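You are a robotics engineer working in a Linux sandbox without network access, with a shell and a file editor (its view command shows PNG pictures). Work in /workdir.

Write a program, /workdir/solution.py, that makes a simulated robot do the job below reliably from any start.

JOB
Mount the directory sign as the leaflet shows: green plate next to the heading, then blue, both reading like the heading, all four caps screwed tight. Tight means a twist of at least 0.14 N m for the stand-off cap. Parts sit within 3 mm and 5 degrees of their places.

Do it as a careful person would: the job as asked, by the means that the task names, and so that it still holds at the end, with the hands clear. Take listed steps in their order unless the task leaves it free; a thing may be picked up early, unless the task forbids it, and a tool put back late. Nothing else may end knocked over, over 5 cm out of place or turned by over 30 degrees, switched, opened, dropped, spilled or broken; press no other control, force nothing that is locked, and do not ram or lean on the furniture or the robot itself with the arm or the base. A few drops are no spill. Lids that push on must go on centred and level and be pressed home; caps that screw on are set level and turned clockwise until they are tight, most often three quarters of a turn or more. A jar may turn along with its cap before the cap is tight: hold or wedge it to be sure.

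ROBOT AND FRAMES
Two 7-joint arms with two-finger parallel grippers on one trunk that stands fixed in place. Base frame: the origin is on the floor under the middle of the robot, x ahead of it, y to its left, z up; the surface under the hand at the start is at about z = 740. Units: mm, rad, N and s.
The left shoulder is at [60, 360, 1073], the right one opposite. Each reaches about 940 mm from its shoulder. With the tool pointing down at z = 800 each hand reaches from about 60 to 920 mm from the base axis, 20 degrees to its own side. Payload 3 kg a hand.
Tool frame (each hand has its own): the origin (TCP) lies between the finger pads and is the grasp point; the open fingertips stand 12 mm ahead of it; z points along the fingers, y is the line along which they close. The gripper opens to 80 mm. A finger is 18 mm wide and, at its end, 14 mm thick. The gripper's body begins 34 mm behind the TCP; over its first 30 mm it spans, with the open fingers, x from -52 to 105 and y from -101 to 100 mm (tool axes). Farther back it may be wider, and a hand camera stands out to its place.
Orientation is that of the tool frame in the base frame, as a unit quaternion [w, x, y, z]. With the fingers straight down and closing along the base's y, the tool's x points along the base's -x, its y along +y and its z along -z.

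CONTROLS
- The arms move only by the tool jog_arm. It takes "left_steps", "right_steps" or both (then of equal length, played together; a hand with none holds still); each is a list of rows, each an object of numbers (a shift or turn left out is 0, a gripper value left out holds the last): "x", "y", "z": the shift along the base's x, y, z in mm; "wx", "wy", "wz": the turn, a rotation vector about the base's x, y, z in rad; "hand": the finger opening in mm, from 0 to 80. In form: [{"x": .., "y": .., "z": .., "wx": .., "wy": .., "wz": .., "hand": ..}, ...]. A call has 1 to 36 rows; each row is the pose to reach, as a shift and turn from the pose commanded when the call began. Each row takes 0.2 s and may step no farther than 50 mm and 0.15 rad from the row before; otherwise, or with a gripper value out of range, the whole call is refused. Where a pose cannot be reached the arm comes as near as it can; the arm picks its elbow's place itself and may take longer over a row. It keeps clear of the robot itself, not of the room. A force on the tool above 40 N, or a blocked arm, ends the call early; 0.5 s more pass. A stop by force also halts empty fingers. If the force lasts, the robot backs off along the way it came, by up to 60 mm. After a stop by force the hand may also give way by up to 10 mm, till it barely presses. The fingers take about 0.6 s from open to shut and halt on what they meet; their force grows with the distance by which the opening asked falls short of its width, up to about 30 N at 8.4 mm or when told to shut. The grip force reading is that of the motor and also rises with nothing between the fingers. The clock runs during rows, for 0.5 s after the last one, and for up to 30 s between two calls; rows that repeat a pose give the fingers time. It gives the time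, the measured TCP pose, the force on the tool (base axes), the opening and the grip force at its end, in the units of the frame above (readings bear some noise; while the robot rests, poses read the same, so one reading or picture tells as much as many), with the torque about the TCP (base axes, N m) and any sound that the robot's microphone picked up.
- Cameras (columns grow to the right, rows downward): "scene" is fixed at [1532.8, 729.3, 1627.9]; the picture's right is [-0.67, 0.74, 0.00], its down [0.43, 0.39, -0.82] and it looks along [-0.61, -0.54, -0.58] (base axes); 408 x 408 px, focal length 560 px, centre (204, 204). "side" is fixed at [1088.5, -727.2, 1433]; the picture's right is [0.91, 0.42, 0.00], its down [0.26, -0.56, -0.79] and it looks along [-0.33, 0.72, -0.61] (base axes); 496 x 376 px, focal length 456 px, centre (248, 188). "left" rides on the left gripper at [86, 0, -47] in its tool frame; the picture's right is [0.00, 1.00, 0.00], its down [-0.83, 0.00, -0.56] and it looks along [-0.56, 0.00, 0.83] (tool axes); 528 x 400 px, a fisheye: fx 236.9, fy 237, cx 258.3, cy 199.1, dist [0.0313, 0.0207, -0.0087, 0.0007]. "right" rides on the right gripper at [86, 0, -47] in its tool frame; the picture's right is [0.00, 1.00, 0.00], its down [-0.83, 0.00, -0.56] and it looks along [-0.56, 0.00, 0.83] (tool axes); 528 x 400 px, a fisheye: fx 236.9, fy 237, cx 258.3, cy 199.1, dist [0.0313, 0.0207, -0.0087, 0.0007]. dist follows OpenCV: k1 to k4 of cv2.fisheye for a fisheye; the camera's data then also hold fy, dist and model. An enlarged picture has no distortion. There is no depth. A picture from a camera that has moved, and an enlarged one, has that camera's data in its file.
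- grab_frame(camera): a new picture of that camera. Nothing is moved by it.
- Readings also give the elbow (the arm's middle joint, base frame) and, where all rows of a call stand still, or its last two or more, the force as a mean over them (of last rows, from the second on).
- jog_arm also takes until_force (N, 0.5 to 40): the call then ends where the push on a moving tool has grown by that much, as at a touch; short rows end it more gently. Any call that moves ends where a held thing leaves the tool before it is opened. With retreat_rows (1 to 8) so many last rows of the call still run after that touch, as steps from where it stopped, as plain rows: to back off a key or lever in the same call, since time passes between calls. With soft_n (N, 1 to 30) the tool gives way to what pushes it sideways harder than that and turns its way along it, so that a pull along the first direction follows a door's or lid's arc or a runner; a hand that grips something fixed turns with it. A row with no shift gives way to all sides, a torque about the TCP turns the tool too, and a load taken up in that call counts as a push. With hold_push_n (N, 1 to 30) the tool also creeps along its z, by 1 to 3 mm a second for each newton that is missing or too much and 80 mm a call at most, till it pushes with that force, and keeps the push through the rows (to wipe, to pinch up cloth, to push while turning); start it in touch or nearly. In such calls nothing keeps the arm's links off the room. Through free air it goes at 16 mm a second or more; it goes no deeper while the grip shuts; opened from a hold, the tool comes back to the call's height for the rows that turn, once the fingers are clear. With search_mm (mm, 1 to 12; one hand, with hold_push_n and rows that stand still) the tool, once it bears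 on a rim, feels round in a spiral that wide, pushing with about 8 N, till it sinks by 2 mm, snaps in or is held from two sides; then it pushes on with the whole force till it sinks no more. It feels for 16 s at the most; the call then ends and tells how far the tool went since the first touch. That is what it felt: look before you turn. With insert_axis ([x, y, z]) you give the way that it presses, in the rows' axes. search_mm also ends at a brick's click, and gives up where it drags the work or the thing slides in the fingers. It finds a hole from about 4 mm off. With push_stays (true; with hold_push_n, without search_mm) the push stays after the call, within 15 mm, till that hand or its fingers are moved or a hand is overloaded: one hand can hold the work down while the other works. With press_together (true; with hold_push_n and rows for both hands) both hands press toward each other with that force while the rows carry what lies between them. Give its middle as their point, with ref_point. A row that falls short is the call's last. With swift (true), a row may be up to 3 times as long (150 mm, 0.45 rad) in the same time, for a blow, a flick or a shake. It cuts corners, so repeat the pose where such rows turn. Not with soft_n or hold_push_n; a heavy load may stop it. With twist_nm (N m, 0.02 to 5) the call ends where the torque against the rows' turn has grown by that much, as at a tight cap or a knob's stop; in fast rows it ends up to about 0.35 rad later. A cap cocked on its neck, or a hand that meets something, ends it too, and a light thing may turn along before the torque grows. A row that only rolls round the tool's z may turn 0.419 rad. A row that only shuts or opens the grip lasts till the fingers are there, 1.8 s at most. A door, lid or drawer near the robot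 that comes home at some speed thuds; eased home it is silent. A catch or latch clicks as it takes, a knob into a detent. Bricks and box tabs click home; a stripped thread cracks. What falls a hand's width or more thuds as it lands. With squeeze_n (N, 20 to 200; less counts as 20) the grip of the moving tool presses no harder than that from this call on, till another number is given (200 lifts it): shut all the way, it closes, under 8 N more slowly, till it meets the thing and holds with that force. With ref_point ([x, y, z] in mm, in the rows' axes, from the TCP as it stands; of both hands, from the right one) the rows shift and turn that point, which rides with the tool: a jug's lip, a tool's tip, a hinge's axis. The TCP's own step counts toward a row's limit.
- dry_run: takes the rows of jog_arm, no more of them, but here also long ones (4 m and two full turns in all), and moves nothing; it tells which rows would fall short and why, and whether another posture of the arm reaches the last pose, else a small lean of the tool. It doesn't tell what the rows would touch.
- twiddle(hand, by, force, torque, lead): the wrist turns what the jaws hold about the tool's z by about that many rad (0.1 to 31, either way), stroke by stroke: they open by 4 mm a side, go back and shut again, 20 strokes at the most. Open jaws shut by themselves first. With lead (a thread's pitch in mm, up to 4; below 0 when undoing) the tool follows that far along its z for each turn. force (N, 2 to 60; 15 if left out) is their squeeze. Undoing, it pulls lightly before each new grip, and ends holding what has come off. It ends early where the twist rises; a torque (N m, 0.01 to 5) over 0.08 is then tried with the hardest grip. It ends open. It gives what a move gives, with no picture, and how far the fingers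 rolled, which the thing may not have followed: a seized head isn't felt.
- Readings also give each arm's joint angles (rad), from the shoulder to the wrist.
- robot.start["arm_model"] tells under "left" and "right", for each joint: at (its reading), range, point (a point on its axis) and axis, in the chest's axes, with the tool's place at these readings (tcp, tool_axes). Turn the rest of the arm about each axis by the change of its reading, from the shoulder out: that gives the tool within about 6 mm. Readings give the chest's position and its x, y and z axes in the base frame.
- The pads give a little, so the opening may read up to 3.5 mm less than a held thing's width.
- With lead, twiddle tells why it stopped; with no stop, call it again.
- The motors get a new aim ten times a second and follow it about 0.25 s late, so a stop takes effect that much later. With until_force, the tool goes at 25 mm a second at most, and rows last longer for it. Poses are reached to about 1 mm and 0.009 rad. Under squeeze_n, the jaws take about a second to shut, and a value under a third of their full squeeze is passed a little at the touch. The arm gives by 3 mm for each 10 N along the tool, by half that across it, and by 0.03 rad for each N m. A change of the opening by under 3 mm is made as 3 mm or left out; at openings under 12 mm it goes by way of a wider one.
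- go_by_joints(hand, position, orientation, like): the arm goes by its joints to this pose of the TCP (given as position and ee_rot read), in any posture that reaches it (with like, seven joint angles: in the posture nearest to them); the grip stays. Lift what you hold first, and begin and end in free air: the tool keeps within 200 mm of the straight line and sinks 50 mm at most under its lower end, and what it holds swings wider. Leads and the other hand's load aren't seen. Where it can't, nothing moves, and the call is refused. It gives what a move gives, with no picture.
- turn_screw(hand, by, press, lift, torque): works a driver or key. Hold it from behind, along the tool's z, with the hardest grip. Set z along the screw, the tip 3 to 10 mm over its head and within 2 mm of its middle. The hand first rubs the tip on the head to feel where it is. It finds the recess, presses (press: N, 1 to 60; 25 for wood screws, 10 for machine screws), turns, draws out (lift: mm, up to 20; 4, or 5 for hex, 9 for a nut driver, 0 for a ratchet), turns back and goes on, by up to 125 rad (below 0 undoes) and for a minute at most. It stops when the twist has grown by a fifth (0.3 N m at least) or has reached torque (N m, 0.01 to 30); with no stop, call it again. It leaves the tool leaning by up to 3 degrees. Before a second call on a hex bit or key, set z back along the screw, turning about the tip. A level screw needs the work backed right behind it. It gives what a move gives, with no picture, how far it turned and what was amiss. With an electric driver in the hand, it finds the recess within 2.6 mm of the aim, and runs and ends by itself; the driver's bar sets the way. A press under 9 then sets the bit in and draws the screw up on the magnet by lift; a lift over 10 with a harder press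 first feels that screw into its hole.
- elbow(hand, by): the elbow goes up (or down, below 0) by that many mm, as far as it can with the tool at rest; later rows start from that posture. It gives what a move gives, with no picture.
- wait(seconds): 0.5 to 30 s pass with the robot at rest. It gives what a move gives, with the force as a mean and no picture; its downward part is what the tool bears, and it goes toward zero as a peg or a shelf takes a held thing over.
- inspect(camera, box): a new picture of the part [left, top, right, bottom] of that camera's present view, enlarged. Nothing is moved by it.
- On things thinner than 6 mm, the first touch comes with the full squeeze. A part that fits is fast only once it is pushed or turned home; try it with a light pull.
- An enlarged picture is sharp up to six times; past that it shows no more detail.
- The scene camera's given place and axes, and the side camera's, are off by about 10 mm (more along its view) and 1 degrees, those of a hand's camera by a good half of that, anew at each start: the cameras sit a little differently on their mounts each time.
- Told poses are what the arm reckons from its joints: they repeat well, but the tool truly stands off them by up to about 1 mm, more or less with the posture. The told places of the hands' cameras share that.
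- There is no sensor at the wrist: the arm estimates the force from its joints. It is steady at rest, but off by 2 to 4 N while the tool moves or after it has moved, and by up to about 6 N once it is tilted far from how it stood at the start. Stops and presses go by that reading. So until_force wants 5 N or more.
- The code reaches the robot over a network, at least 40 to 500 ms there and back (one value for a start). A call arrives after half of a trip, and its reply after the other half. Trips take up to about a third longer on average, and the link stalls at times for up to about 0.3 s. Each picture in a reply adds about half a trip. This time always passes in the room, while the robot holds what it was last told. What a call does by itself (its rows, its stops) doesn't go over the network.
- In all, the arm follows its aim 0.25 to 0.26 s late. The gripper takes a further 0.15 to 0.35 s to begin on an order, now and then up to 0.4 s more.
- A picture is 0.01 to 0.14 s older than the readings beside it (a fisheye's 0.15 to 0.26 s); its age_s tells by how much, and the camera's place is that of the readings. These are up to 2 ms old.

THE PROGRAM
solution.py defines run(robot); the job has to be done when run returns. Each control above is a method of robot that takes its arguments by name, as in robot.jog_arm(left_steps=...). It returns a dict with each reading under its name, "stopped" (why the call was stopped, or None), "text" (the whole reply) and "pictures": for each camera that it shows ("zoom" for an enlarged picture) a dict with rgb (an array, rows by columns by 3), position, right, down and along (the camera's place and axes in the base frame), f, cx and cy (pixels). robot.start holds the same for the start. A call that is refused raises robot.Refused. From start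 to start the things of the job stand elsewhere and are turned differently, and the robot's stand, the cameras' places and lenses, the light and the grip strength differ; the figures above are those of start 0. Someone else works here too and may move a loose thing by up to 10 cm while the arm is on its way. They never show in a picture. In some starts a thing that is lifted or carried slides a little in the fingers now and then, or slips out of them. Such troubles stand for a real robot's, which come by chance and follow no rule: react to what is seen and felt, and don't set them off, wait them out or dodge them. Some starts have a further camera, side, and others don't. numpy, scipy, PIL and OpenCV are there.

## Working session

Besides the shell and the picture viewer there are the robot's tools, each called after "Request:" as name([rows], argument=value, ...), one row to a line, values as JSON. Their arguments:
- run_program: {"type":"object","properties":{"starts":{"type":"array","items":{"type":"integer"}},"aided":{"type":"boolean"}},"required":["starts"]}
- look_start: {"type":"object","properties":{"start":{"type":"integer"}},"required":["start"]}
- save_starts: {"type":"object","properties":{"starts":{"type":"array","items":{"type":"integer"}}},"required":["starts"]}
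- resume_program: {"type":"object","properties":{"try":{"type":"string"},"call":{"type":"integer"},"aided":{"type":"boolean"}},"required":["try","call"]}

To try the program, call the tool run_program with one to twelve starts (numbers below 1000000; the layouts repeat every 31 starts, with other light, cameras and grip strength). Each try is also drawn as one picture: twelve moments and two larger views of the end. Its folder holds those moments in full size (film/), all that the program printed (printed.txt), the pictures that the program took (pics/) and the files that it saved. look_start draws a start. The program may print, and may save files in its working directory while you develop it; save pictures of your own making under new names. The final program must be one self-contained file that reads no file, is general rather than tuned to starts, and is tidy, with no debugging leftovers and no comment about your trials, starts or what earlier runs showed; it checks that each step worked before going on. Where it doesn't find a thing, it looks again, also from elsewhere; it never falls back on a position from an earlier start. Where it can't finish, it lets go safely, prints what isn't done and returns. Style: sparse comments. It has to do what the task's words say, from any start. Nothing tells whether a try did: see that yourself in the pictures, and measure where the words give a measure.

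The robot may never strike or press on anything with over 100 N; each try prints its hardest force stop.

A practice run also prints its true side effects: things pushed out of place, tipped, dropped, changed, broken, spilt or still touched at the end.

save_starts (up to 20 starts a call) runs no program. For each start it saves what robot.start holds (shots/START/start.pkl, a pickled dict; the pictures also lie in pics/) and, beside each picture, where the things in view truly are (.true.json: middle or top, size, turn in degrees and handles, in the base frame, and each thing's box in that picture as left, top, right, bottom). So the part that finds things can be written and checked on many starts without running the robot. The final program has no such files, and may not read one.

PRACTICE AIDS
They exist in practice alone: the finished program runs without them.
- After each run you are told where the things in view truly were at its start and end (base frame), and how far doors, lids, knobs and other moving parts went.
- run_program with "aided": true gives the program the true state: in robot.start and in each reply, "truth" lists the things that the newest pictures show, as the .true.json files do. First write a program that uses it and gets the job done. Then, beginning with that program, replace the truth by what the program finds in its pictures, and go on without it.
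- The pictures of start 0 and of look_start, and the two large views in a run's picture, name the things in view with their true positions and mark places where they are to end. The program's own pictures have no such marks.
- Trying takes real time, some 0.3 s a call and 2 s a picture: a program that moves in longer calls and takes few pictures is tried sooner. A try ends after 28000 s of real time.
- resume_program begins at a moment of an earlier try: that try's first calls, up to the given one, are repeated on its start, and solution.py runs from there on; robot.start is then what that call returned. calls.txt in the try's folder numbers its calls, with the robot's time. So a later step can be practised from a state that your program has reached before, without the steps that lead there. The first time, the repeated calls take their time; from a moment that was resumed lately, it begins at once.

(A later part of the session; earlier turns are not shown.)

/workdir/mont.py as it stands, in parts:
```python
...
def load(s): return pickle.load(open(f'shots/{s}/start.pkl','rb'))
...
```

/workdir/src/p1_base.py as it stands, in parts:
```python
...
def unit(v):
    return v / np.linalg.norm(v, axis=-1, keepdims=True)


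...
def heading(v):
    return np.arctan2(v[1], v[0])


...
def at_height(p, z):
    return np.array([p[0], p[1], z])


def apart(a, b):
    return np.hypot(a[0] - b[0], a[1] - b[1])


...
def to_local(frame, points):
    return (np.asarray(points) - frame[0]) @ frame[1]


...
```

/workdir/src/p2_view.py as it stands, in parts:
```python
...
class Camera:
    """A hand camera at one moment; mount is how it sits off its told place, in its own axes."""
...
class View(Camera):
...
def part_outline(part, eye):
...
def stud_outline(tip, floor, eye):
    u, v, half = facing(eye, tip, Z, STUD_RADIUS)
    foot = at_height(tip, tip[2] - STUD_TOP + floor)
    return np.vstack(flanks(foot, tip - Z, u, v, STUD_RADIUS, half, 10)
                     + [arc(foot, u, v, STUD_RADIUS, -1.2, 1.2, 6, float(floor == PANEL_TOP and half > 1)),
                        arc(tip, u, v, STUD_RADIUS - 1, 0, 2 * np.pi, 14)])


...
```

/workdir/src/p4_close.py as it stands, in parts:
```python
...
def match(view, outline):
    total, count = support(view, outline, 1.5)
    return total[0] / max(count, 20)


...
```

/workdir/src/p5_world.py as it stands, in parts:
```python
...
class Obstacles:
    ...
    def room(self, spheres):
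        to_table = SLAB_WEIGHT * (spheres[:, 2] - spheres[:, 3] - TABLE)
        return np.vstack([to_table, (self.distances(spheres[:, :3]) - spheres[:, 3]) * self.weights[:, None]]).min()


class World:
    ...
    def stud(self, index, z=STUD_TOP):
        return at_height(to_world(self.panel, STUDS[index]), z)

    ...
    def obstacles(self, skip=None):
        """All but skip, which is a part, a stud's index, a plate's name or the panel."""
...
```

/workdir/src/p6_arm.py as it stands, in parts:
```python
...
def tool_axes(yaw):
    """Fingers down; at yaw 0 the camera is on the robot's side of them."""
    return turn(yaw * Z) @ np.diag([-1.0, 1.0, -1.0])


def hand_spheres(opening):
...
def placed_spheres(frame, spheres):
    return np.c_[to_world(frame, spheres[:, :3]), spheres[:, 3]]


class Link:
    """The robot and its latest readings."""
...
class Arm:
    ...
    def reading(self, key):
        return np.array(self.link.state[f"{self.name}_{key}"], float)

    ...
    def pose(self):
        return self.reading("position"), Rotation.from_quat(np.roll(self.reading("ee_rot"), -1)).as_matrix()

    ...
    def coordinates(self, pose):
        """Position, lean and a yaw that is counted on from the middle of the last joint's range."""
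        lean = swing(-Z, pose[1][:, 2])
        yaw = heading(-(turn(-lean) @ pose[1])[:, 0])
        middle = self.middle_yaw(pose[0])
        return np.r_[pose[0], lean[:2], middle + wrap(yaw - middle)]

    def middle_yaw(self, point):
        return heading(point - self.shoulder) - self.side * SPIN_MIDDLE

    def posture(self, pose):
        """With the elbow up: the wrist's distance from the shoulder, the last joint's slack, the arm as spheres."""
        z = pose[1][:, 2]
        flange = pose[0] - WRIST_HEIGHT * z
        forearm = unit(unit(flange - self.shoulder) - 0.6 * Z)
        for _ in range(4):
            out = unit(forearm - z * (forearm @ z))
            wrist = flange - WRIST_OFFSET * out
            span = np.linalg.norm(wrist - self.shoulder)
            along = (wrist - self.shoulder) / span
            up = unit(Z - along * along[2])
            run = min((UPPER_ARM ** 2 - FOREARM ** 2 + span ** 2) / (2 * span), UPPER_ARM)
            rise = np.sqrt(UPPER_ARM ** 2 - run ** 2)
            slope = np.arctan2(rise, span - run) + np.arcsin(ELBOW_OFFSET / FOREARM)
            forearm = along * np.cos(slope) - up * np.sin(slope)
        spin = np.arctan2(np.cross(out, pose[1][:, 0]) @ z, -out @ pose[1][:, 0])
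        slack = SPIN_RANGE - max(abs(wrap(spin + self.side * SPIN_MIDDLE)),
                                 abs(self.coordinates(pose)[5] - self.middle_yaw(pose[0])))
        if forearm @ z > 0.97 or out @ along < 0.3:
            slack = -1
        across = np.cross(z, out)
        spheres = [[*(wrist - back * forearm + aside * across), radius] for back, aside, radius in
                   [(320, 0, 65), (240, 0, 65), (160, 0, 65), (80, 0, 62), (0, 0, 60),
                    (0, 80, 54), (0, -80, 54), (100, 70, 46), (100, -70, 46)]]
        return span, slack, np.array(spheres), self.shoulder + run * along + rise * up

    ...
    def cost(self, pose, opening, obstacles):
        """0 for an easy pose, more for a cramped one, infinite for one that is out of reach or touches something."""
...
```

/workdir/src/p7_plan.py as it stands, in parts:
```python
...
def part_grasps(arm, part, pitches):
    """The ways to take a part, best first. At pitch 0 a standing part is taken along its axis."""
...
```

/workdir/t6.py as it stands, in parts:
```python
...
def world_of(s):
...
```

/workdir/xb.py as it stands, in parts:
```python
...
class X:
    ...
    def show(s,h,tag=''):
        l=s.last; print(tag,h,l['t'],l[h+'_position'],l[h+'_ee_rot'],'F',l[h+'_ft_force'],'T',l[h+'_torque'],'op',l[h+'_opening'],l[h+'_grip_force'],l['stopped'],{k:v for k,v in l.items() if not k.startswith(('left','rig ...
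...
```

View /workdir/start0/pics/000_scene.png

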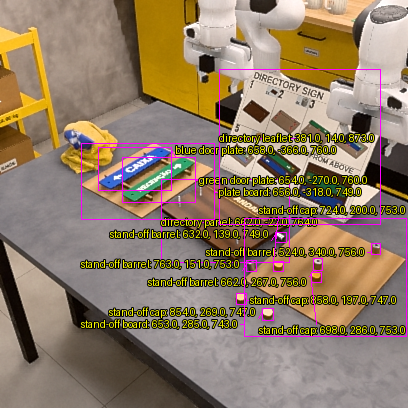

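```bash
cd /workdir && cat > t7.py <<'E'
from t6 import *
# what limits the hand over each stud
def why(a,pose,op,ob):
    span,slack,links,_=a.posture(pose)
    H=placed_spheres(pose,hand_spheres(op))
    rh=ob.room(H); rl=ob.room(links)
    if span>WRIST_REACH: return 'S'
    if slack<.25: return 'j'
    if rh<2: return 'h'
    if rl<2: return 'L'
    return '.' if a.cost(pose,op,ob)<8 else ','
for s in map(int,sys.argv[1:]):
    w,A=world_of(s); print(s,'leaflet',w.leaflet[0].round(),np.degrees(heading(w.leaflet[1][:,0])).round())
    for i in range(4):
        p=w.stud(i,772); ob=w.obstacles(i)
        print('  stud',i,p[:2].round(),'leaf',to_local(w.leaflet,p)[:2].round(),*[f"{a.name[0]} {apart(p,a.shoulder):.0f} "+''.join(why(a,(p,tool_axes(y)),33,ob) for y in a.middle_yaw(p)+np.linspace(-2.25,2.25,19)) for a in A])
    for P in w.parts:
        if P.tilt<.6 and not any(part_grasps(a,P,[0]) for a in A):
            p=P.centre+5*Z; ob=w.obstacles(P)
            print('  part',P.kind.name,p[:2].round(),round(P.tilt,2),'leaf',to_local(w.leaflet,p)[:2].round(),*[f"{a.name[0]} {apart(p,a.shoulder):.0f} "+''.join(why(a,(p,tool_axes(y)),30,ob) for y in a.middle_yaw(p)+np.linspace(-2.25,2.25,19)) for a in A])
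E
python3 t7.py 0 5 6 9 12 17 23 24 25 28
```

```text
0 leaflet [477.  16. 741.] 1.0
  stud 0 [ 635. -128.] leaf [ 155. -146.] l 754 ................... r 620 ...................
  stud 1 [653.  87.] leaf [178.  68.] l 653 ................... r 743 ...................
  stud 2 [ 710. -135.] leaf [ 231. -154.] l 817 SSSSSSSSSSSSSSSSSSS r 688 ...................
  stud 3 [729.  81.] leaf [253.  60.] l 725 ................... r 801 SSSSSSSSSSSSSSSSSSS
  part barrel [524. 340.] 0.0 leaf [ 53. 323.] l 464 jjjjjjjjjjjjjjjjjjj r 840 SSSSSSSSSSSSSSSSSSS
  part cap [854. 269.] 0.0 leaf [381. 247.] l 799 SSSSSSSSSSSSSSSSSSS r 1013 SSSSSSSSSSSSSSSSSSS
  part cap [858. 197.] 0.0 leaf [384. 175.] l 814 SSSSSSSSSSSSSSSSSSS r 973 SSSSSSSSSSSSSSSSSSS
5 leaflet [477. -23. 741.] -1.0
  stud 0 [567. -27.] leaf [90. -3.] l 638 ................... r 606 ...................
  stud 1 [772.  39.] leaf [294.  67.] l 781 ................... r 817 SSSSSSSSSSSSSSSSSSS
  stud 2 [ 590. -100.] leaf [115. -75.] l 702 ................... r 591 ...................
  stud 3 [796. -33.] leaf [319.  -5.] l 834 SSSSSSSSSSSSSSSSSSS r 805 SSSSSSSSSSSSSSSSSSS
  part barrel [526. 348.] 0.0 leaf [ 43. 371.] l 466 jjjjjjjjjjjjjjjjjjj r 848 SSSSSSSSSSSSSSSSSSS
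  part barrel [533. 243.] 0.0 leaf [ 51. 267.] l 487 LLLLLLLLhhhhLLLhhhL r 766 hLLLhhhLLLhhhLLLLLL
  part cap [863. 172.] 0.0 leaf [383. 201.] l 825 SSSSSSSSSSSSSSSSSSS r 963 SSSSSSSSSSSSSSSSSSS
6 leaflet [484.  99. 741.] 0.0
  stud 0 [615.  60.] leaf [131. -39.] l 630 ................... r 695 ...................
  stud 1 [827.  97.] leaf [343.  -2.] l 811 SSSSSSSSSSSSSSSSSSS r 893 SSSSSSSSSSSSSSSSSSS
  stud 2 [628. -15.] leaf [ 144. -114.] l 680 ................... r 664 ...................
  stud 3 [840.  23.] leaf [356. -76.] l 850 SSSSSSSSSSSSSSSSSSS r 869 SSSSSSSSSSSSSSSSSSS
  part barrel [523. 312.] 0.0 leaf [ 39. 213.] l 465 jjjjjjjjjjjjjjjjjjj r 816 SSSSSSSSSSSSSSSSSSS
9 leaflet [528. -13. 741.] -1.0
  stud 0 [837. -95.] leaf [310. -77.] l 900 SSSSSSSSSSSSSSSSSSS r 821 SSSSSSSSSSSSSSSSSSS
  stud 1 [630. -32.] leaf [103. -17.] l 692 ................... r 658 ...................
  stud 2 [859. -22.] leaf [331.  -4.] l 886 SSSSSSSSSSSSSSSSSSS r 868 SSSSSSSSSSSSSSSSSSS
  stud 3 [653.  41.] leaf [124.  56.] l 673 ................... r 716 ...................
  part barrel [846. 149.] 0.37 leaf [315. 167.] l 814 SSSSSSSSSSSSSSSSSSS r 936 SSSSSSSSSSSSSSSSSSS
12 leaflet [486. -70. 741.] 0.0
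  stud 0 [643. -70.] leaf [157.  -0.] l 725 ................... r 651 ...................
  stud 1 [ 856. -104.] leaf [370. -34.] l 922 SSSSSSSSSSSSSSSSSSS r 837 SSSSSSSSSSSSSSSSSSS
  stud 2 [ 631. -145.] leaf [145. -75.] l 763 ................... r 610 ...................
  stud 3 [ 845. -179.] leaf [ 359. -109.] l 952 SSSSSSSSSSSSSSSSSSS r 805 SSSSSSSSSSSSSSSSSSS
  part barrel [511. 234.] 0.0 leaf [ 25. 304.] l 468 jjjjjjjjjjjjjjjjjjj r 746 LhLLLLhhLLLLhhhLLLL
  part cap [871. 207.] 0.0 leaf [385. 277.] l 825 SSSSSSSSSSSSSSSSSSS r 989 SSSSSSSSSSSSSSSSSSS
17 leaflet [ 536. -120.  741.] 0.0
  stud 0 [677. -19.] leaf [141. 101.] l 724 ................... r 705 ...................
  stud 1 [ 711. -232.] leaf [ 175. -112.] l 880 SSSSSSSSSSSSSSSSSSS r 663 ...................
  stud 2 [602. -30.] leaf [66. 90.] l 668 LLLLLLhhhhhhhhhhhhh r 634 hhhhhhhhhhhhhh.....
  stud 3 [ 636. -244.] leaf [ 100. -124.] l 834 SSSSSSSSSSSSSSSSSSS r 587 ...................
  part barrel [564. 110.] 0.0 leaf [ 28. 230.] l 563 hLhhhLhhhhhhhhhhhhh r 689 hhhhhhhhhhhhhhhLhhh
  part barrel [601.  68.] 0.0 leaf [ 65. 188.] l 615 LLLLLLhhhhhhLhhhhhh r 690 hLhhhhhhhhhhhhLLLLL
  part cap [825.  93.] 0.0 leaf [289. 213.] l 810 SSSSSSSSSSSSSSSSSSS r 889 SSSSSSSSSSSSSSSSSSS
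23 leaflet [475. -14. 741.] 0.0
  stud 0 [572. -11.] leaf [97.  3.] l 632 ................... r 619 ...................
  stud 1 [788. -11.] leaf [313.   3.] l 817 SSSSSSSSSSSSSSSSSSS r 807 SSSSSSSSSSSSSSSSSSS
  stud 2 [572. -87.] leaf [ 97. -73.] l 680 ................... r 580 ...................
  stud 3 [788. -87.] leaf [313. -73.] l 854 SSSSSSSSSSSSSSSSSSS r 777 ...................
  part barrel [517. 183.] 0.0 leaf [ 42. 197.] l 490 LLLhhhhhhhhhhhhhhhh r 709 hhhhhhhhhhhhhhLLLhh
24 leaflet [536. -70. 741.] 0.0
  stud 0 [693. -96.] leaf [157. -26.] l 780 ................... r 686 ...................
  stud 1 [891. -11.] leaf [355.  59.] l 910 SSSSSSSSSSSSSSSSSSS r 902 SSSSSSSSSSSSSSSSSSS
  stud 2 [ 722. -166.] leaf [186. -96.] l 845 SSSSSSSSSSSSSSSSSSS r 690 ...................
  stud 3 [921. -81.] leaf [385. -11.] l 968 SSSSSSSSSSSSSSSSSSS r 905 SSSSSSSSSSSSSSSSSSS
  part barrel [599. 170.] 0.0 leaf [ 63. 240.] l 572 LLLLLLLhhhhLLLhhhLL r 756 hLLhhhhLLhhhhLLLLLL
  part cap [882. 193.] 0.0 leaf [346. 263.] l 839 SSSSSSSSSSSSSSSSSSS r 991 SSSSSSSSSSSSSSSSSSS
25 leaflet [526.  27. 741.] 1.0
  stud 0 [816.  -1.] leaf [290. -33.] l 838 SSSSSSSSSSSSSSSSSSS r 837 SSSSSSSSSSSSSSSSSSS
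  stud 1 [604. -42.] leaf [ 77. -70.] l 677 .......hhhh..hhhh.. r 630 ..hhhh...hhhh......
  stud 2 [802.  74.] leaf [277.  42.] l 795 ................... r 859 SSSSSSSSSSSSSSSSSSS
  stud 3 [590.  32.] leaf [64.  5.] l 623 LLLLLhhhhhhhhhhhhhh r 659 hhhhhhhhhhhhhLLLLLL
  part barrel [539. 351.] 0.35 leaf [ 19. 324.] l 479 hhhhhhhhhhhhhhhhhhh r 857 SSSSSSSSSSSSSSSSSSS
  part cap [903. 215.] 0.0 leaf [380. 182.] l 855 SSSSSSSSSSSSSSSSSSS r 1020 SSSSSSSSSSSSSSSSSSS
28 leaflet [482. 128. 741.] 0.0
  stud 0 [787.  87.] leaf [305. -41.] l 777 ................... r 854 SSSSSSSSSSSSSSSSSSS
  stud 1 [589.   2.] leaf [ 107. -126.] l 638 ................... r 641 ...................
  stud 2 [758. 157.] leaf [276.  29.] l 727 ................... r 868 SSSSSSSSSSSSSSSSSSS
  stud 3 [559.  72.] leaf [ 77. -56.] l 576 ......hhhh...hhhh.. r 660 ..hhhh..hhhh.......
  part barrel [505. 424.] 0.0 leaf [ 23. 296.] l 450 jjjjjjjjjjjjjjjjjjj r 901 SSSSSSSSSSSSSSSSSSS
  part cap [807. 270.] 0.42 leaf [325. 142.] l 752 hhhhhhhhhhh.hhhhhhh r 977 SSSSSSSSSSSSSSSSSSS
```

```bash
cd /workdir && cat > dbg.py <<'E'


# ================= DEV ONLY =================
import pickle as _pk, traceback as _tb, time as _time
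np.set_printoptions(precision=2, suppress=True, linewidth=200)
_LOG, _CALLS, _S = [], [], dict(n=0, truth=None, link=None, cpu=0)
def _plain(o):
    if isinstance(o, View): return ('view', o._id, o._mount.copy())
    if isinstance(o, Part): return ('part', o.kind.name, o.centre.copy(), o.axis.copy())
    if isinstance(o, Kind): return ('kind', o.name)
    if isinstance(o, (list, tuple)): return type(o)(_plain(i) for i in o)
    if isinstance(o, dict): return {k: _plain(v) for k, v in o.items()}
    if callable(o) or isinstance(o, (Arm, Grasp)): return None
    return o
def _p(*a): print(f"  [{_S['n']} t{_S['link'].state['t']:.0f}]", *a, flush=True)
_c0 = Link.call
def _call(self, control, **k):
    _S['link'] = self
    r = _c0(self, control, **k); _S['n'] += 1
    if r.get('truth'): _S['truth'] = r['truth']
    if r.get('stopped') and 'until_force' not in k: _p('STOP', r['stopped'], r['text'][:400])
    extra = {a: b for a, b in r.items() if not a.startswith(('left', 'right', 'chest')) and a not in ('t', 'text', 'stopped', 'truth', 'pictures', 'arm_model') and b}
    if extra: _p('EXTRA', extra)
    if 'heard' in r.get('text', '') or 'sound' in r.get('text', ''): _p('SOUND', r['text'][-300:])
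    return r
Link.call = _call
_v0, _corr = View.__init__, Camera.correct
def _correct(self, mount): self._mount = np.array(mount); _corr(self, mount)
Camera.correct = _correct
def _vinit(self, picture, tool, opening, mount):
    _v0(self, picture, tool, opening, mount); self._id = len(_LOG)
    _LOG.append(dict(pic=picture, tool=tool, opening=opening, mount=np.array(mount), truth=_S['truth'], call=_S['n']))
View.__init__ = _vinit
def _near(name, c):
    T = [t for t in _S['truth'] or [] if name in t['name'] and 'centre' in t]
    if not T: return ''
    t = min(T, key=lambda t: np.linalg.norm(np.array(t['centre']) - c))
    return f"err {c - t['centre']} tilt {t.get('tilt')} yaw {t.get('yaw')}"
def _show(name, a, r):
    if isinstance(r, Part):
        return f"{r.kind.name} {r.centre} tilt {np.degrees(r.tilt):.1f} m {match(a[0], part_outline(r, a[0].eye)):.2f} {_near(r.kind.name, r.centre)}"
    if name == 'find_stud': return f"{r} shift {r - a[1]} m {match(a[0], stud_outline(r, a[2], a[0].eye)):.2f}"
    if name == 'fit_mount': return f"mount {r[0] * [1, 1, 1, 57.3, 57.3, 57.3]} panel {r[1][0]} {np.degrees(heading(r[1][1][:, 0])):.2f}"
    if isinstance(r, tuple) and len(r) == 2 and np.shape(r[1]) == (3, 3):
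        return f"{r[0]} yaw {np.degrees(heading(r[1][:, 0])):.2f} tilt {np.degrees(np.arccos(min(r[1][2, 2], 1))):.1f} " + _near({'fit_plate': 'door plate', 'find_panel': 'panel'}.get(name, '--'), r[0])
    if name == 'find_blobs': return str([tuple(int(v) for v in b[:2]) for b in r])
    if name == 'find_boards': return str([b[0][:2].round() for b in r])
    return str(r)
def _wrap(name):
    f = globals()[name]
    def g(*a, **k):
        rec = dict(f=name, a=_plain(a), call=_S['n']); _CALLS.append(rec); t0 = _time.process_time()
        ids = [v._id for v in (a[0] if isinstance(a[0], list) else [a[0]])]
        try: r = f(*a, **k)
        except Miss as m: _p(f'#{len(_CALLS) - 1}', name, ids, 'MISS', m); raise
        rec['r'] = _plain(r); _p(f'#{len(_CALLS) - 1}', name, ids, _show(name, a, r), f'({_time.process_time() - t0:.1f}s)')
        return r
    globals()[name] = g
for _n in ('find_panel', 'find_leaflet', 'find_boards', 'find_plate', 'turn_to_read', 'find_blobs', 'find_part', 'find_held', 'find_stud', 'fit_plate', 'fit_mount'): _wrap(_n)
def _trace(cls, name, show=lambda self, a, r: r):
    f = getattr(cls, name)
    def g(self, *a, **k):
        r = f(self, *a, **k); _p(name, show(self, a, r)); return r
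    setattr(cls, name, g)
def _st(arm): return f"{arm.name} {arm.pose[0]} yaw {arm.coordinates(arm.pose)[5]:.2f} F {arm.reading('ft_force')} op {arm.opening} g {arm.reading('grip_force')}"
_trace(Arm, 'lower', lambda s, a, r: f"short {r:.1f} {_st(s)}")
_trace(Arm, 'feel_in', lambda s, a, r: f"short {r:.1f} {_st(s)}")
_trace(Arm, 'grip', lambda s, a, r: _st(s))
_trace(Job, 'measure_panel', lambda s, a, r: f"{s.world.panel[0]} {np.degrees(heading(s.world.panel[1][:, 0])):.2f} {_near('panel', s.world.panel[0])}")
_trace(Job, 'sees_on_stud', lambda s, a, r: f"{a[0].name} {a[1]} {r} panel {s.world.panel[0]}")
_trace(Job, 'sees_mounted')
_run = run
def run(robot):
    try: _run(robot)
    except Exception: _tb.print_exc(file=__import__('sys').stdout)
    finally: _pk.dump(dict(views=_LOG, calls=_CALLS), open('log.pkl', 'wb'))
E
sed -i 's/if forearm @ z > 0.97 or/if forearm @ z > 0.988 or/' src/p6_arm.py
./mk d; python3 t6.py 0 1 2 3 4 7 8
```

```text
1750 solution.py
0 19/19 19/19 0/19 19/0 | r7 r10 | l0 [l5 p11 t29 sp532] l0 l2 l0 l0 [l2 p11 t0 sp684] [l3 p11 t0 sp699] 2
1 19/19 19/19 19/19 19/19 | l6 l6 | r0 r0 r0 [r4 p6 t0 sp681] l0 l0 r0 r0 1
2 19/19 19/19 0/19 19/0 | r7 r10 | l0 l0 l0 l0 l0 l1 [l3 p11 t0 sp703] [l11 p40 t0 sp711] 2
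3 19/19 19/0 19/19 19/19 | l5 l5 | r0 r0 l1r0 r0 l0 l0r0 l0r0 l0r0 1
4 19/19 19/0 0/19 19/0 | r7 r15 | [l1 p11 t0 sp462] l0 l0 l0 l0 l0 l7 [l7 p15 t0 sp674] 2
7 19/19 19/0 19/19 19/0 | r7 r7 | [l3 p11 t0 sp418] [l1 p11 t0 sp432] l0 l0 l0 l0 l0 [l3 p3 t0 sp684] 3
8 19/19 19/19 19/19 19/19 | l6 l6 | r0 r0 r0 r0 l0 l0r0 r0 l0r0 1
```

```bash
cd /workdir && cat > /tmp/a.py <<'E'
from t6 import *
w,A=world_of(0); a=A[0]; print(a.shoulder)
for P in w.parts[:4]:
  p=at_height(P.centre,761)
  span,slack,links,el=a.posture((p,tool_axes(a.middle_yaw(p)))); print(p,span,slack,el,unit(links[4,:3]-links[0,:3]))
d=pickle.load(open('shots/0/start.pkl','rb')); print(d['arm_model']['left'])
E
PYTHONPATH=. python3 /tmp/a.py; grep -n "524\|52[0-9]\.[0-9] 3[34]" runs/00*/printed.txt | head
```

```text
runs/003_start0/printed.txt:29:[{'name': 'directory panel', 'centre': [662.0, -22.0, 764.0], 'size': [280.0, 196.0, 49.0], 'yaw': 85.0, 'tilt': 0, 'foot_top_z': [740.0, 789.0]}, {'name': 'stand-off barrel', 'centre': [524.0, 340.0, 756.0], 'size': [19.0, 18.0, 20.0], 'yaw': 65.0, 'tilt': 0, 'foot_top_z': [746.0, 766.0]}, {'name': 'stand-off barrel', 'centre': [632.0, 139.0, 749.0], 'size': [19.0, 18.0, 20.0], 'yaw': -5.0, 'tilt': 90, 'foot_top_z': [736.0, 762.0]}, {'name': 'stand-off barrel', 'centre': [662.0, 267.0, 756.0], 'size': [19.0, 18.0, 20.0], 'yaw': -81.0, 'tilt': 0, 'foot_top_z': [746.0, 766.0]}, {'name': 'stand-off barrel', 'centre': [763.0, 151.0, 753.0], 'size': [19.0, 18.0, 20.0], 'yaw': -177.0, 'tilt': 21, 'foot_top_z': [740.0, 765.0]}, {'name': 'green door plate', 'centre': [654.0, -270.0, 760.0], 'size': [250.0, 54.0, 5.0], 'yaw': -178.0, 'tilt': 0, 'foot_top_z': [758.0, 763.0]}, {'name': 'blue door plate', 'centre': [658.0, -366.0, 760.0], 'size': [250.0, 54.0, 5.0], 'yaw':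 -178.0, 'tilt': 0, 'foot_top_z': [758.0, 763.0]}, {'name': 'stand-off cap', 'centre': [858.0, 197.0, 747.0], 'size': [22.0, 22.0, 14.0], 'yaw': 45.0, 'tilt': 0, 'foot_top_z': [740.0, 754.0]}, {'name': 'stand-off cap', 'centre': [854.0, 269.0, 747.0], 'size': [22.0, 22.0, 14.0], 'yaw': -27.0, 'tilt': 0, 'foot_top_z': [740.0, 754.0]}, {'name': 'stand-off cap', 'centre': [724.0, 200.0, 753.0], 'size': [22.0, 22.0, 14.0], 'yaw': -8.0, 'tilt': 0, 'foot_top_z': [746.0, 760.0]}, {'name': 'stand-off cap', 'centre': [698.0, 286.0, 753.0], 'size': [22.0, 22.0, 14.0], 'yaw': 91.0, 'tilt': 0, 'foot_top_z': [746.0, 760.0]}, {'name': 'stand-off board', 'centre': [653.0, 285.0, 743.0], 'size': [250.0, 300.0, 6.0], 'yaw': 91.0, 'tilt': 0, 'foot_top_z': [740.0, 746.0]}, {'name': 'directory leaflet', 'centre': [381.0, 14.0, 873.0], 'size': [420.0, 193.0, 265.0], 'yaw': 91.0, 'tilt': 0, 'foot_top_z': [740.0, 1005.0]}, {'name': 'plate board', 'centre': [656.0, -318.0, 749.0], 'size': [250.0, 300.0, 18.0], 'yaw': 92.0, 'tilt': 0, 'foot_top_z': [740.0, 758.0]}]
runs/003_start0/printed.txt:30:{'stopped': None, 'text': 'left hand would fall short: row 1 (row 1: the arm is stretched; short by 277.0 mm and 0.0 rad; no clear posture reaches the last pose from here)', 'left hand would fall short': 'row 1 (row 1: the arm is stretched; short by 277.0 mm and 0.0 rad; no clear posture reaches the last pose from here)', 'truth': [{'name': 'directory panel', 'centre': [662.0, -22.0, 764.0], 'size': [280.0, 196.0, 49.0], 'yaw': 85.0, 'tilt': 0, 'foot_top_z': [740.0, 789.0]}, {'name': 'stand-off barrel', 'centre': [524.0, 340.0, 756.0], 'size': [19.0, 18.0, 20.0], 'yaw': 65.0, 'tilt': 0, 'foot_top_z': [746.0, 766.0]}, {'name': 'stand-off barrel', 'centre': [632.0, 139.0, 749.0], 'size': [19.0, 18.0, 20.0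], 'yaw': -5.0, 'tilt': 90, 'foot_top_z': [736.0, 762.0]}, {'name': 'stand-off barrel', 'centre': [662.0, 267.0, 756.0], 'size': [19.0, 18.0, 20.0], 'yaw': -81.0, 'tilt': 0, 'foot_top_z': [746.0, 766.0]}, {'name': 'stand-off barrel', 'centre': [763.0, 151.0, 753.0], 'size': [19.0, 18.0, 20.0], 'yaw': -177.0, 'tilt': 21, 'foot_top_z': [740.0, 765.0]}, {'name': 'green door plate', 'centre': [654.0, -270.0, 760.0], 'size': [250.0, 54.0, 5.0], 'yaw': -178.0, 'tilt': 0, 'foot_top_z': [758.0, 763.0]}, {'name': 'blue door plate', 'centre': [658.0, -366.0, 760.0], 'size': [250.0, 54.0, 5.0], 'yaw': -178.0, 'tilt': 0, 'foot_top_z': [758.0, 763.0]}, {'name': 'stand-off cap', 'centre': [858.0, 197.0, 747.0], 'size': [22.0, 22.0, 14.0], 'yaw': 45.0, 'tilt': 0, 'foot_top_z': [740.0, 754.0]}, {'name': 'stand-off cap', 'centre': [854.0, 269.0, 747.0], 'size': [22.0, 22.0, 14.0], 'yaw': -27.0, 'tilt': 0, 'foot_top_z': [740.0, 754.0]}, {'name': 'stand-off cap', 'centre': [724.0, 200.0, 753.0], 'size': [22.0, 22.0, 14.0], 'yaw': -8.0, 'tilt': 0, 'foot_top_z': [746.0, 760.0]}, {'name': 'stand-off cap', 'centre': [698.0, 286.0, 753.0], 'size': [22.0, 22.0, 14.0], 'yaw': 91.0, 'tilt': 0, 'foot_top_z': [746.0, 760.0]}, {'name': 'stand-off board', 'centre': [653.0, 285.0, 743.0], 'size': [250.0, 300.0, 6.0], 'yaw': 91.0, 'tilt': 0, 'foot_top_z': [740.0, 746.0]}, {'name': 'directory leaflet', 'centre': [381.0, 14.0, 873.0], 'size': [420.0, 193.0, 265.0], 'yaw': 91.0, 'tilt': 0, 'foot_top_z': [740.0, 1005.0]}, {'name': 'plate board', 'centre': [656.0, -318.0, 749.0], 'size': [250.0, 300.0, 18.0], 'yaw': 92.0, 'tilt': 0, 'foot_top_z': [740.0, 758.0]}], 'pictures': {}}
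runs/005_start0/printed.txt:10:[([524.0, 340.0, 756.0], 65.0, 0), ([632.0, 139.0, 749.0], -5.0, 90), ([655.0, 87.0, 767.0], -121.0, 0), ([763.0, 151.0, 753.0], -177.0, 21)]
runs/006_start0/printed.txt:1:[([524.0, 340.0, 756.0], 65.0, 0), ([632.0, 139.0, 749.0], -5.0, 90), ([662.0, 267.0, 756.0], -81.0, 0), ([763.0, 151.0, 753.0], -177.0, 21)]Traceback (most recent call last):
  File "/tmp/a.py", line 1, in <module>
    from t6 import *
  File "/workdir/t6.py", line 1, in <module>
    from dev import *
  File "/workdir/dev.py", line 1, in <module>
    import glob,pickle,numpy as np,cv2
ModuleNotFoundError: No module named 'cv2'
```

```bash
cd /workdir && echo $PYTHONPATH; cp /tmp/a.py tmp_a.py; python3 tmp_a.py
```

```text
[  60.2  360.  1073. ]
[524. 340. 761.] 390.60821863700755 2.862 [ 269.43  350.98 1323.62] [ 0.22 -0.01 -0.97]
[632. 139. 761.] 535.4188356770643 2.862 [ 307.99  264.23 1262.99] [ 0.46 -0.18 -0.87]
[662. 267. 761.] 531.419962199486 2.862 [ 321.18  319.67 1265.17] [ 0.47 -0.07 -0.88]
[763. 151. 761.] 653.7059334739303 2.862 [ 357.96  271.45 1173.81] [ 0.69 -0.21 -0.69]
{'at': [0.09756, -0.16965, 0.09198, 2.40471, 0.02007, 0.90583, 0.17558], 'range': [[-2.86234, 2.86234], [-1.72788, 1.72788], [-2.86234, 2.86234], [0.10472, 3.03687], [-2.86234, 2.86234], [-0.57596, 3.12414], [-3.64774, 2.07694]], 'point': [[60.0, 360.0, 0.0], [60.0, 360.0, 0.0], [6.9, 365.2, 311.5], [86.7, 349.8, 325.3], [434.1, 286.3, 153.4], [434.1, 286.3, 153.4], [520.8, 270.9, 46.4]], 'axis': [[0.0, 0.0, -1.0], [0.0974, 0.9952, 0.0], [0.1681, -0.0164, -0.9856], [0.1871, 0.9822, 0.0155], [-0.7749, 0.1379, 0.6169], [0.1749, 0.9846, -0.0003], [-0.0002, 0.0004, 1.0]], 'slides': [False, False, False, False, False, False, False], 'tcp': [520.8, 270.8, -53.6], 'tool_axes': [[-1.0, 0.0003, -0.0002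], [0.0003, 1.0, -0.0004], [0.0002, -0.0004, -1.0]]}
```

Request:
run_program(starts=[3], aided=true)

```text
start 3: the program ran to its end; ended at 279 s after 139 calls; force stops 0; side effects: none; picture: runs/012_start3/film.png
truly, at the start (base frame, mm): directory panel middle [619.0, 92.0, 764.0], turned -4.0 degrees; stand-off barrel middle [592.0, -240.0, 756.0], turned 17.0 degrees; stand-off barrel middle [663.0, -123.0, 756.0], turned -114.0 degrees; stand-off barrel middle [707.0, -192.0, 756.0], turned -54.0 degrees; stand-off barrel middle [656.0, -238.0, 756.0], turned -58.0 degrees; green door plate middle [650.0, 327.0, 760.0], turned 0.0 degrees; blue door plate middle [650.0, 423.0, 760.0], turned 0.0 degrees; stand-off cap middle [569.0, -125.0, 753.0], turned 125.0 degrees; stand-off cap middle [442.0, -177.0, 747.0], turned 101.0 degrees; stand-off cap middle [615.0, -121.0, 753.0], turned 58.0 degrees; stand-off cap middle [596.0, -178.0, 753.0], turned 137.0 degrees; plate board middle [650.0, 375.0, 749.0], turned -90.0 degrees; stand-off board middle [650.0, -235.0, 743.0], turned -90.0 degrees; directory leaflet middle [910.0, 70.0, 873.0], turned -90.0 degrees
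truly, at the end (base frame, mm): directory panel middle [619.0, 92.0, 764.0], turned -4.0 degrees; stand-off barrel middle [592.0, -240.0, 756.0], turned 17.0 degrees; stand-off barrel middle [663.0, -123.0, 756.0], turned -114.0 degrees; stand-off barrel middle [707.0, -192.0, 756.0], turned -54.0 degrees; stand-off barrel middle [656.0, -238.0, 756.0], turned -58.0 degrees; green door plate middle [650.0, 327.0, 760.0], turned 0.0 degrees; blue door plate middle [650.0, 423.0, 760.0], turned 0.0 degrees; stand-off cap middle [569.0, -125.0, 753.0], turned 125.0 degrees; stand-off cap middle [442.0, -177.0, 747.0], turned 101.0 degrees; stand-off cap middle [615.0, -121.0, 753.0], turned 58.0 degrees; stand-off cap middle [596.0, -178.0, 753.0], turned 137.0 degrees; printed yellow t-shirt middle [621.0, 613.0, 772.0], its own corners (two of the hem, then the upper outer ends) [[625.0, 534.0, 741.0], [617.0, 606.0, 741.0], [719.0, 662.0, 741.0], [544.0, 558.0, 741.0]], the middle of its top edge [643.0, 697.0, 745.0], 20% lying open; plate board middle [650.0, 375.0, 749.0], turned -90.0 degrees
[650.47 422.73 758.78] yaw -0.55 tilt 4.9  (0.0s)
  [118 t220] #73 find_blobs [47, 48, 49, 50, 51, 52] [(437, -181), (698, -196), (527, 533), (566, -130), (809, -133), (809, -43), (611, -124), (809, -70), (809, -97), (809, -16), (593, -184), (659, -127), (590, -247), (653, -241), (557, 506), (584, 506), (500, -124), (503, -352), (830, -148), (662, 542)] (0.7s)
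  [120 t235] #74 find_part [53] barrel [ 706.76 -193.37  756.  ] tilt 0.0 m 0.75 err [-0.24 -1.37  0.  ] tilt 0 yaw -54.0 (0.3s)
  [121 t235] #75 find_part [54] cap [ 614.65 -123.16  753.  ] tilt 0.0 m 0.90 err [-0.35 -2.16  0.  ] tilt 0 yaw 58.0 (0.4s)
To look round: no camera can be brought to look there.
  [136 t257] #76 find_panel [55, 56, 57, 58, 59, 60] [617.89  89.21 756.8 ] yaw -3.62 tilt 0.0 err [-1.11 -2.79 -7.2 ] tilt 0 yaw -4.0 (2.4s)
  [136 t257] #77 find_leaflet [55, 56, 57, 58, 59, 60] [813.65  67.34 741.  ] yaw 179.91 tilt 0.0  (3.6s)
  [136 t257] #78 find_boards [55, 56, 57, 58, 59, 60] [array([ 649., -238.]), array([651., 374.])] (2.3s)
  [136 t257] #79 find_plate [55, 56, 57, 58, 59, 60] [653.  326.  760.5] yaw 0.00 tilt 0.0  (2.1s)
  [136 t257] #80 fit_plate [55, 56, 57, 58, 59, 60] [650.53 326.84 757.5 ] yaw -0.13 tilt 0.0 err [ 0.53 -0.16 -2.5 ] tilt 0 yaw 0.0 (0.1s)
  [136 t257] #81 fit_plate [55, 56, 57, 58, 59, 60] [650.64 327.2  756.36] yaw -0.40 tilt 4.4 err [ 0.64  0.2  -3.64] tilt 0 yaw 0.0 (0.1s)
  [136 t257] #82 turn_to_read [55, 56, 57, 58, 59, 60] [650.64 327.2  756.36] yaw -0.40 tilt 4.4  (0.0s)
  [136 t257] #83 find_plate [55, 56, 57, 58, 59, 60] [653.  422.  760.5] yaw 0.00 tilt 0.0  (2.1s)
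  [136 t257] #84 fit_plate [55, 56, 57, 58, 59, 60] [651.08 425.15 756.  ] yaw -0.08 tilt 0.0 err [ 1.08  2.15 -4.  ] tilt 0 yaw 0.0 (0.1s)
  [136 t257] #85 fit_plate [55, 56, 57, 58, 59, 60] [651.34 426.59 753.72] yaw -0.55 tilt 3.6 err [ 1.34  3.59 -6.28] tilt 0 yaw 0.0 (0.1s)
  [136 t257] #86 turn_to_read [55, 56, 57, 58, 59, 60] [651.34 426.59 753.72] yaw -0.55 tilt 3.6  (0.0s)
  [136 t257] #87 find_blobs [55, 56, 57, 58, 59, 60] [(437, -184), (530, 533), (566, -130), (611, -127), (809, -133), (704, -196), (809, -52), (809, -79), (809, -16), (557, 506), (593, -184), (809, -106), (590, -247), (650, -244), (584, 506), (659, -127), (830, -148), (563, 536), (662, 545), (506, -352)] (0.7s)
To look round: no camera can be brought to look there.
Gave up trying to look round.
Not done: 4 barrels not mounted, 4 caps not tight, the green plate not mounted, the blue plate not mounted.
```

```bash
cd /workdir && head -60 runs/012_start3/printed.txt | cut -c1-330
```

```text
  [14 t18] #0 find_panel [0, 1, 2, 3, 4, 5] [621.32  89.22 756.8 ] yaw -3.37 tilt 0.0 err [ 2.32 -2.78 -7.2 ] tilt 0 yaw -4.0 (2.7s)
  [14 t18] #1 find_leaflet [0, 1, 2, 3, 4, 5] [824.8   75.76 741.  ] yaw 178.07 tilt 0.0  (4.0s)
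  [25 t38] #2 fit_mount [3, 4, 5] mount [ 4.56 -6.44  0.78  0.76  0.16 -0.48] panel [619.    92.32 756.8 ] -3.27 (0.7s)
  [38 t61] #3 fit_mount [0, 1, 2] mount [ 0.86 -2.32  7.45 -0.01 -0.22  0.48] panel [619.94  90.29 756.8 ] -4.01 (0.7s)
  [38 t61] #4 find_leaflet [0, 1, 2, 3, 4, 5] [813.46  68.62 741.  ] yaw -179.93 tilt 0.0  (3.6s)
  [38 t61] #5 find_boards [0, 1, 2, 3, 4, 5] [array([ 650., -237.]), array([649., 374.])] (2.5s)
  [38 t61] #6 find_plate [0, 1, 2, 3, 4, 5] [653.  326.  760.5] yaw 0.00 tilt 0.0  (2.3s)
  [38 t61] #7 fit_plate [0, 1, 2, 3, 4, 5] [649.49 326.83 757.84] yaw -0.40 tilt 0.0 err [-0.51 -0.17 -2.16] tilt 0 yaw 0.0 (0.1s)
  [38 t61] #8 fit_plate [0, 1, 2, 3, 4, 5] [649.   326.74 758.28] yaw -0.50 tilt 5.5 err [-1.   -0.26 -1.72] tilt 0 yaw 0.0 (0.1s)
  [38 t61] #9 turn_to_read [0, 1, 2, 3, 4, 5] [649.   326.74 758.28] yaw -0.50 tilt 5.5  (0.0s)
  [38 t61] #10 find_plate [0, 1, 2, 3, 4, 5] [650.  422.  760.5] yaw 0.00 tilt 0.0  (2.2s)
  [38 t61] #11 fit_plate [0, 1, 2, 3, 4, 5] [650.23 425.3  755.51] yaw -0.31 tilt 0.0 err [ 0.23  2.3  -4.49] tilt 0 yaw 0.0 (0.0s)
  [38 t61] #12 fit_plate [0, 1, 2, 3, 4, 5] [649.63 424.58 756.96] yaw -0.70 tilt 4.5 err [-0.37  1.58 -3.04] tilt 0 yaw 0.0 (0.1s)
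  [38 t61] #13 turn_to_read [0, 1, 2, 3, 4, 5] [649.63 424.58 756.96] yaw -0.70 tilt 4.5  (0.0s)
  [38 t61] #14 find_blobs [0, 1, 2, 3, 4, 5] [(437, -181), (527, 536), (566, -130), (809, -25), (698, -196), (809, -133), (809, -52), (611, -127), (809, -79), (554, 506), (659, -127), (809, -106), (584, 506), (593, -184), (653, -244), (590, -247), (809, 2), (506, -352), (503, -124), (830, -148)] (0.7s)
  [42 t82] #15 find_part [18] cap [ 570.21 -125.35  753.  ] tilt 0.0 m 0.89 err [ 1.21 -0.35  0.  ] tilt 0 yaw 125.0 (0.4s)
  [43 t82] #16 find_part [19] cap [ 614.84 -121.97  753.  ] tilt 0.0 m 0.89 err [-0.16 -0.97  0.  ] tilt 0 yaw 58.0 (0.3s)
  [45 t84] #17 find_part [20] cap [ 441.05 -178.23  747.  ] tilt 0.0 m 0.95 err [-0.95 -1.23  0.  ] tilt 0 yaw 101.0 (0.3s)
  [47 t87] #18 find_part [21] barrel [ 706.8  -192.56  756.  ] tilt 0.0 m 0.74 err [-0.2  -0.56  0.  ] tilt 0 yaw -54.0 (0.3s)
To look round: no camera can be brought to look there.
  [62 t106] #19 find_panel [22, 23, 24, 25, 26, 27] [618.23  88.41 756.8 ] yaw -3.62 tilt 0.0 err [-0.77 -3.59 -7.2 ] tilt 0 yaw -4.0 (2.5s)
  [62 t106] #20 find_leaflet [22, 23, 24, 25, 26, 27] [812.98  67.94 741.  ] yaw 179.95 tilt 0.0  (3.9s)
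  [62 t106] #21 find_boards [22, 23, 24, 25, 26, 27] [array([ 650., -237.]), array([648., 374.])] (2.4s)
  [62 t106] #22 find_plate [22, 23, 24, 25, 26, 27] [653.  323.  760.5] yaw 0.00 tilt 0.0  (2.1s)
  [62 t106] #23 fit_plate [22, 23, 24, 25, 26, 27] [649.85 326.81 755.93] yaw -0.24 tilt 0.0 err [-0.15 -0.19 -4.07] tilt 0 yaw 0.0 (0.1s)
  [62 t106] #24 fit_plate [22, 23, 24, 25, 26, 27] [649.32 326.69 756.94] yaw -0.31 tilt 5.2 err [-0.68 -0.31 -3.06] tilt 0 yaw 0.0 (0.1s)
  [62 t106] #25 turn_to_read [22, 23, 24, 25, 26, 27] [649.32 326.69 756.94] yaw -0.31 tilt 5.2  (0.0s)
  [62 t106] #26 find_plate [22, 23, 24, 25, 26, 27] [650.  422.  760.5] yaw 0.00 tilt 0.0  (2.1s)
  [62 t106] #27 fit_plate [22, 23, 24, 25, 26, 27] [650.11 423.88 756.48] yaw -0.30 tilt 0.0 err [ 0.11  0.88 -3.52] tilt 0 yaw 0.0 (0.1s)
  [62 t106] #28 fit_plate [22, 23, 24, 25, 26, 27] [650.1  424.29 756.22] yaw -0.42 tilt 4.3 err [ 0.1   1.29 -3.78] tilt 0 yaw 0.0 (0.1s)
  [62 t106] #29 turn_to_read [22, 23, 24, 25, 26, 27] [650.1  424.29 756.22] yaw -0.42 tilt 4.3  (0.0s)
  [62 t106] #30 find_blobs [22, 23, 24, 25, 26, 27] [(437, -184), (527, 536), (566, -130), (611, -127), (698, -196), (806, -130), (584, 506), (593, -184), (590, -247), (806, -40), (806, -67), (806, -13), (662, -127), (653, -244), (806, -97), (557, 506), (503, -124), (827, -148), (503, -352), (662, 545)] (0.7s)
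  [64 t124] #31 find_part [28] None (0.3s)
  [65 t124] #32 find_part [29] None (0.3s)
To look round: no camera can be brought to look there.
  [80 t146] #33 find_panel [30, 31, 32, 33, 34, 35] [619.5   90.04 756.8 ] yaw -3.76 tilt 0.0 err [ 0.5  -1.96 -7.2 ] tilt 0 yaw -4.0 (2.5s)
  [80 t146] #34 find_leaflet [30, 31, 32, 33, 34, 35] [813.62  67.99 741.  ] yaw 179.99 tilt 0.0  (3.8s)
  [80 t146] #35 find_boards [30, 31, 32, 33, 34, 35] [array([ 650., -237.]), array([651., 374.])] (2.4s)
  [80 t146] #36 find_plate [30, 31, 32, 33, 34, 35] [653.  326.  760.5] yaw 0.00 tilt 0.0  (2.0s)
  [80 t146] #37 fit_plate [30, 31, 32, 33, 34, 35] [650.25 325.01 761.34] yaw -0.25 tilt 0.0 err [ 0.25 -1.99  1.34] tilt 0 yaw 0.0 (0.1s)
  [80 t146] #38 fit_plate [30, 31, 32, 33, 34, 35] [650.77 326.47 758.15] yaw -0.58 tilt 5.4 err [ 0.77 -0.53 -1.85] tilt 0 yaw 0.0 (0.1s)
  [80 t146] #39 turn_to_read [30, 31, 32, 33, 34, 35] [650.77 326.47 758.15] yaw -0.58 tilt 5.4  (0.0s)
  [80 t146] #40 find_plate [30, 31, 32, 33, 34, 35] [650.  422.  760.5] yaw 0.00 tilt 0.0  (2.1s)
  [80 t146] #41 fit_plate [30, 31, 32, 33, 34, 35] [650.96 422.47 759.08] yaw -0.32 tilt 0.0 err [ 0.96 -0.53 -0.92] tilt 0 yaw 0.0 (0.1s)
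  [80 t146] #42 fit_plate [30, 31, 32, 33, 34, 35] [651.23 424.54 756.62] yaw -0.98 tilt 4.8 err [ 1.23  1.54 -3.38] tilt 0 yaw 0.0 (0.1s)
  [80 t146] #43 turn_to_read [30, 31, 32, 33, 34, 35] [651.23 424.54 756.62] yaw -0.98 tilt 4.8  (0.0s)
  [80 t146] #44 find_blobs [30, 31, 32, 33, 34, 35] [(437, -184), (590, -247), (611, -124), (701, -196), (527, 533), (809, -133), (566, -130), (809, -58), (809, -31), (593, -184), (809, -85), (554, 506), (653, -244), (809, -4), (659, -130), (503, -352), (581, 506), (503, -127), (830, -148), (806, -109)] (0.7s)
  [82 t162] #45 find_part [36] barrel [ 706.84 -192.66  756.  ] tilt 0.0 m 0.74 err [-0.16 -0.66  0.  ] tilt 0 yaw -54.0 (0.3s)
  [83 t162] #46 find_part [37] cap [ 614.56 -123.23  753.  ] tilt 0.0 m 0.89 err [-0.44 -2.23  0.  ] tilt 0 yaw 58.0 (0.3s)
  [85 t164] #47 find_part [38] barrel [ 590.97 -241.99  756.  ] tilt 0.0 m 0.78 err [-1.03 -1.99  0.  ] tilt 0 yaw 17.0 (0.3s)
  [86 t164] #48 find_part [39] cap [ 568.01 -126.97  753.  ] tilt 0.0 m 0.90 err [-0.99 -1.97  0.  ] tilt 0 yaw 125.0 (0.3s)
  [88 t166] #49 find_part [40] cap [ 440.67 -178.19  747.  ] tilt 0.0 m 0.94 err [-1.33 -1.19  0.  ] tilt 0 yaw 101.0 (0.3s)
To look round: no camera can be brought to look there.
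  [103 t186] #50 find_panel [41, 42, 43, 44, 45, 46] [618.05  90.67 756.8 ] yaw -4.03 tilt 0.0 err [-0.95 -1.33 -7.2 ] tilt 0 yaw -4.0 (2.4s)
  [103 t186] #51 find_leaflet [41, 42, 43, 44, 45, 46] [813.1   67.98 741.  ] yaw 179.95 tilt 0.0  (3.8s)
  [103 t186] #52 find_boards [41, 42, 43, 44, 45, 46] [array([ 650., -237.]), array([649., 374.])] (2.4s)
  [103 t186] #53 find_plate [41, 42, 43, 44, 45, 46] [653.  323.  760.5] yaw 0.00 tilt 0.0  (2.1s)
  [103 t186] #54 fit_plate [41, 42, 43, 44, 45, 46] [649.66 326.49 757.88] yaw -0.27 tilt 0.0 err [-0.34 -0.51 -2.12] tilt 0 yaw 0.0 (0.0s)
  [103 t186] #55 fit_plate [41, 42, 43, 44, 45, 46] [649.44 326.54 758.28] yaw -0.31 tilt 5.2 err [-0.56 -0.46 -1.72] tilt 0 yaw 0.0 (0.1s)
  [103 t186] #56 turn_to_read [41, 42, 43, 44, 45, 46] [649.44 326.54 758.28] yaw -0.31 tilt 5.2  (0.0s)
```

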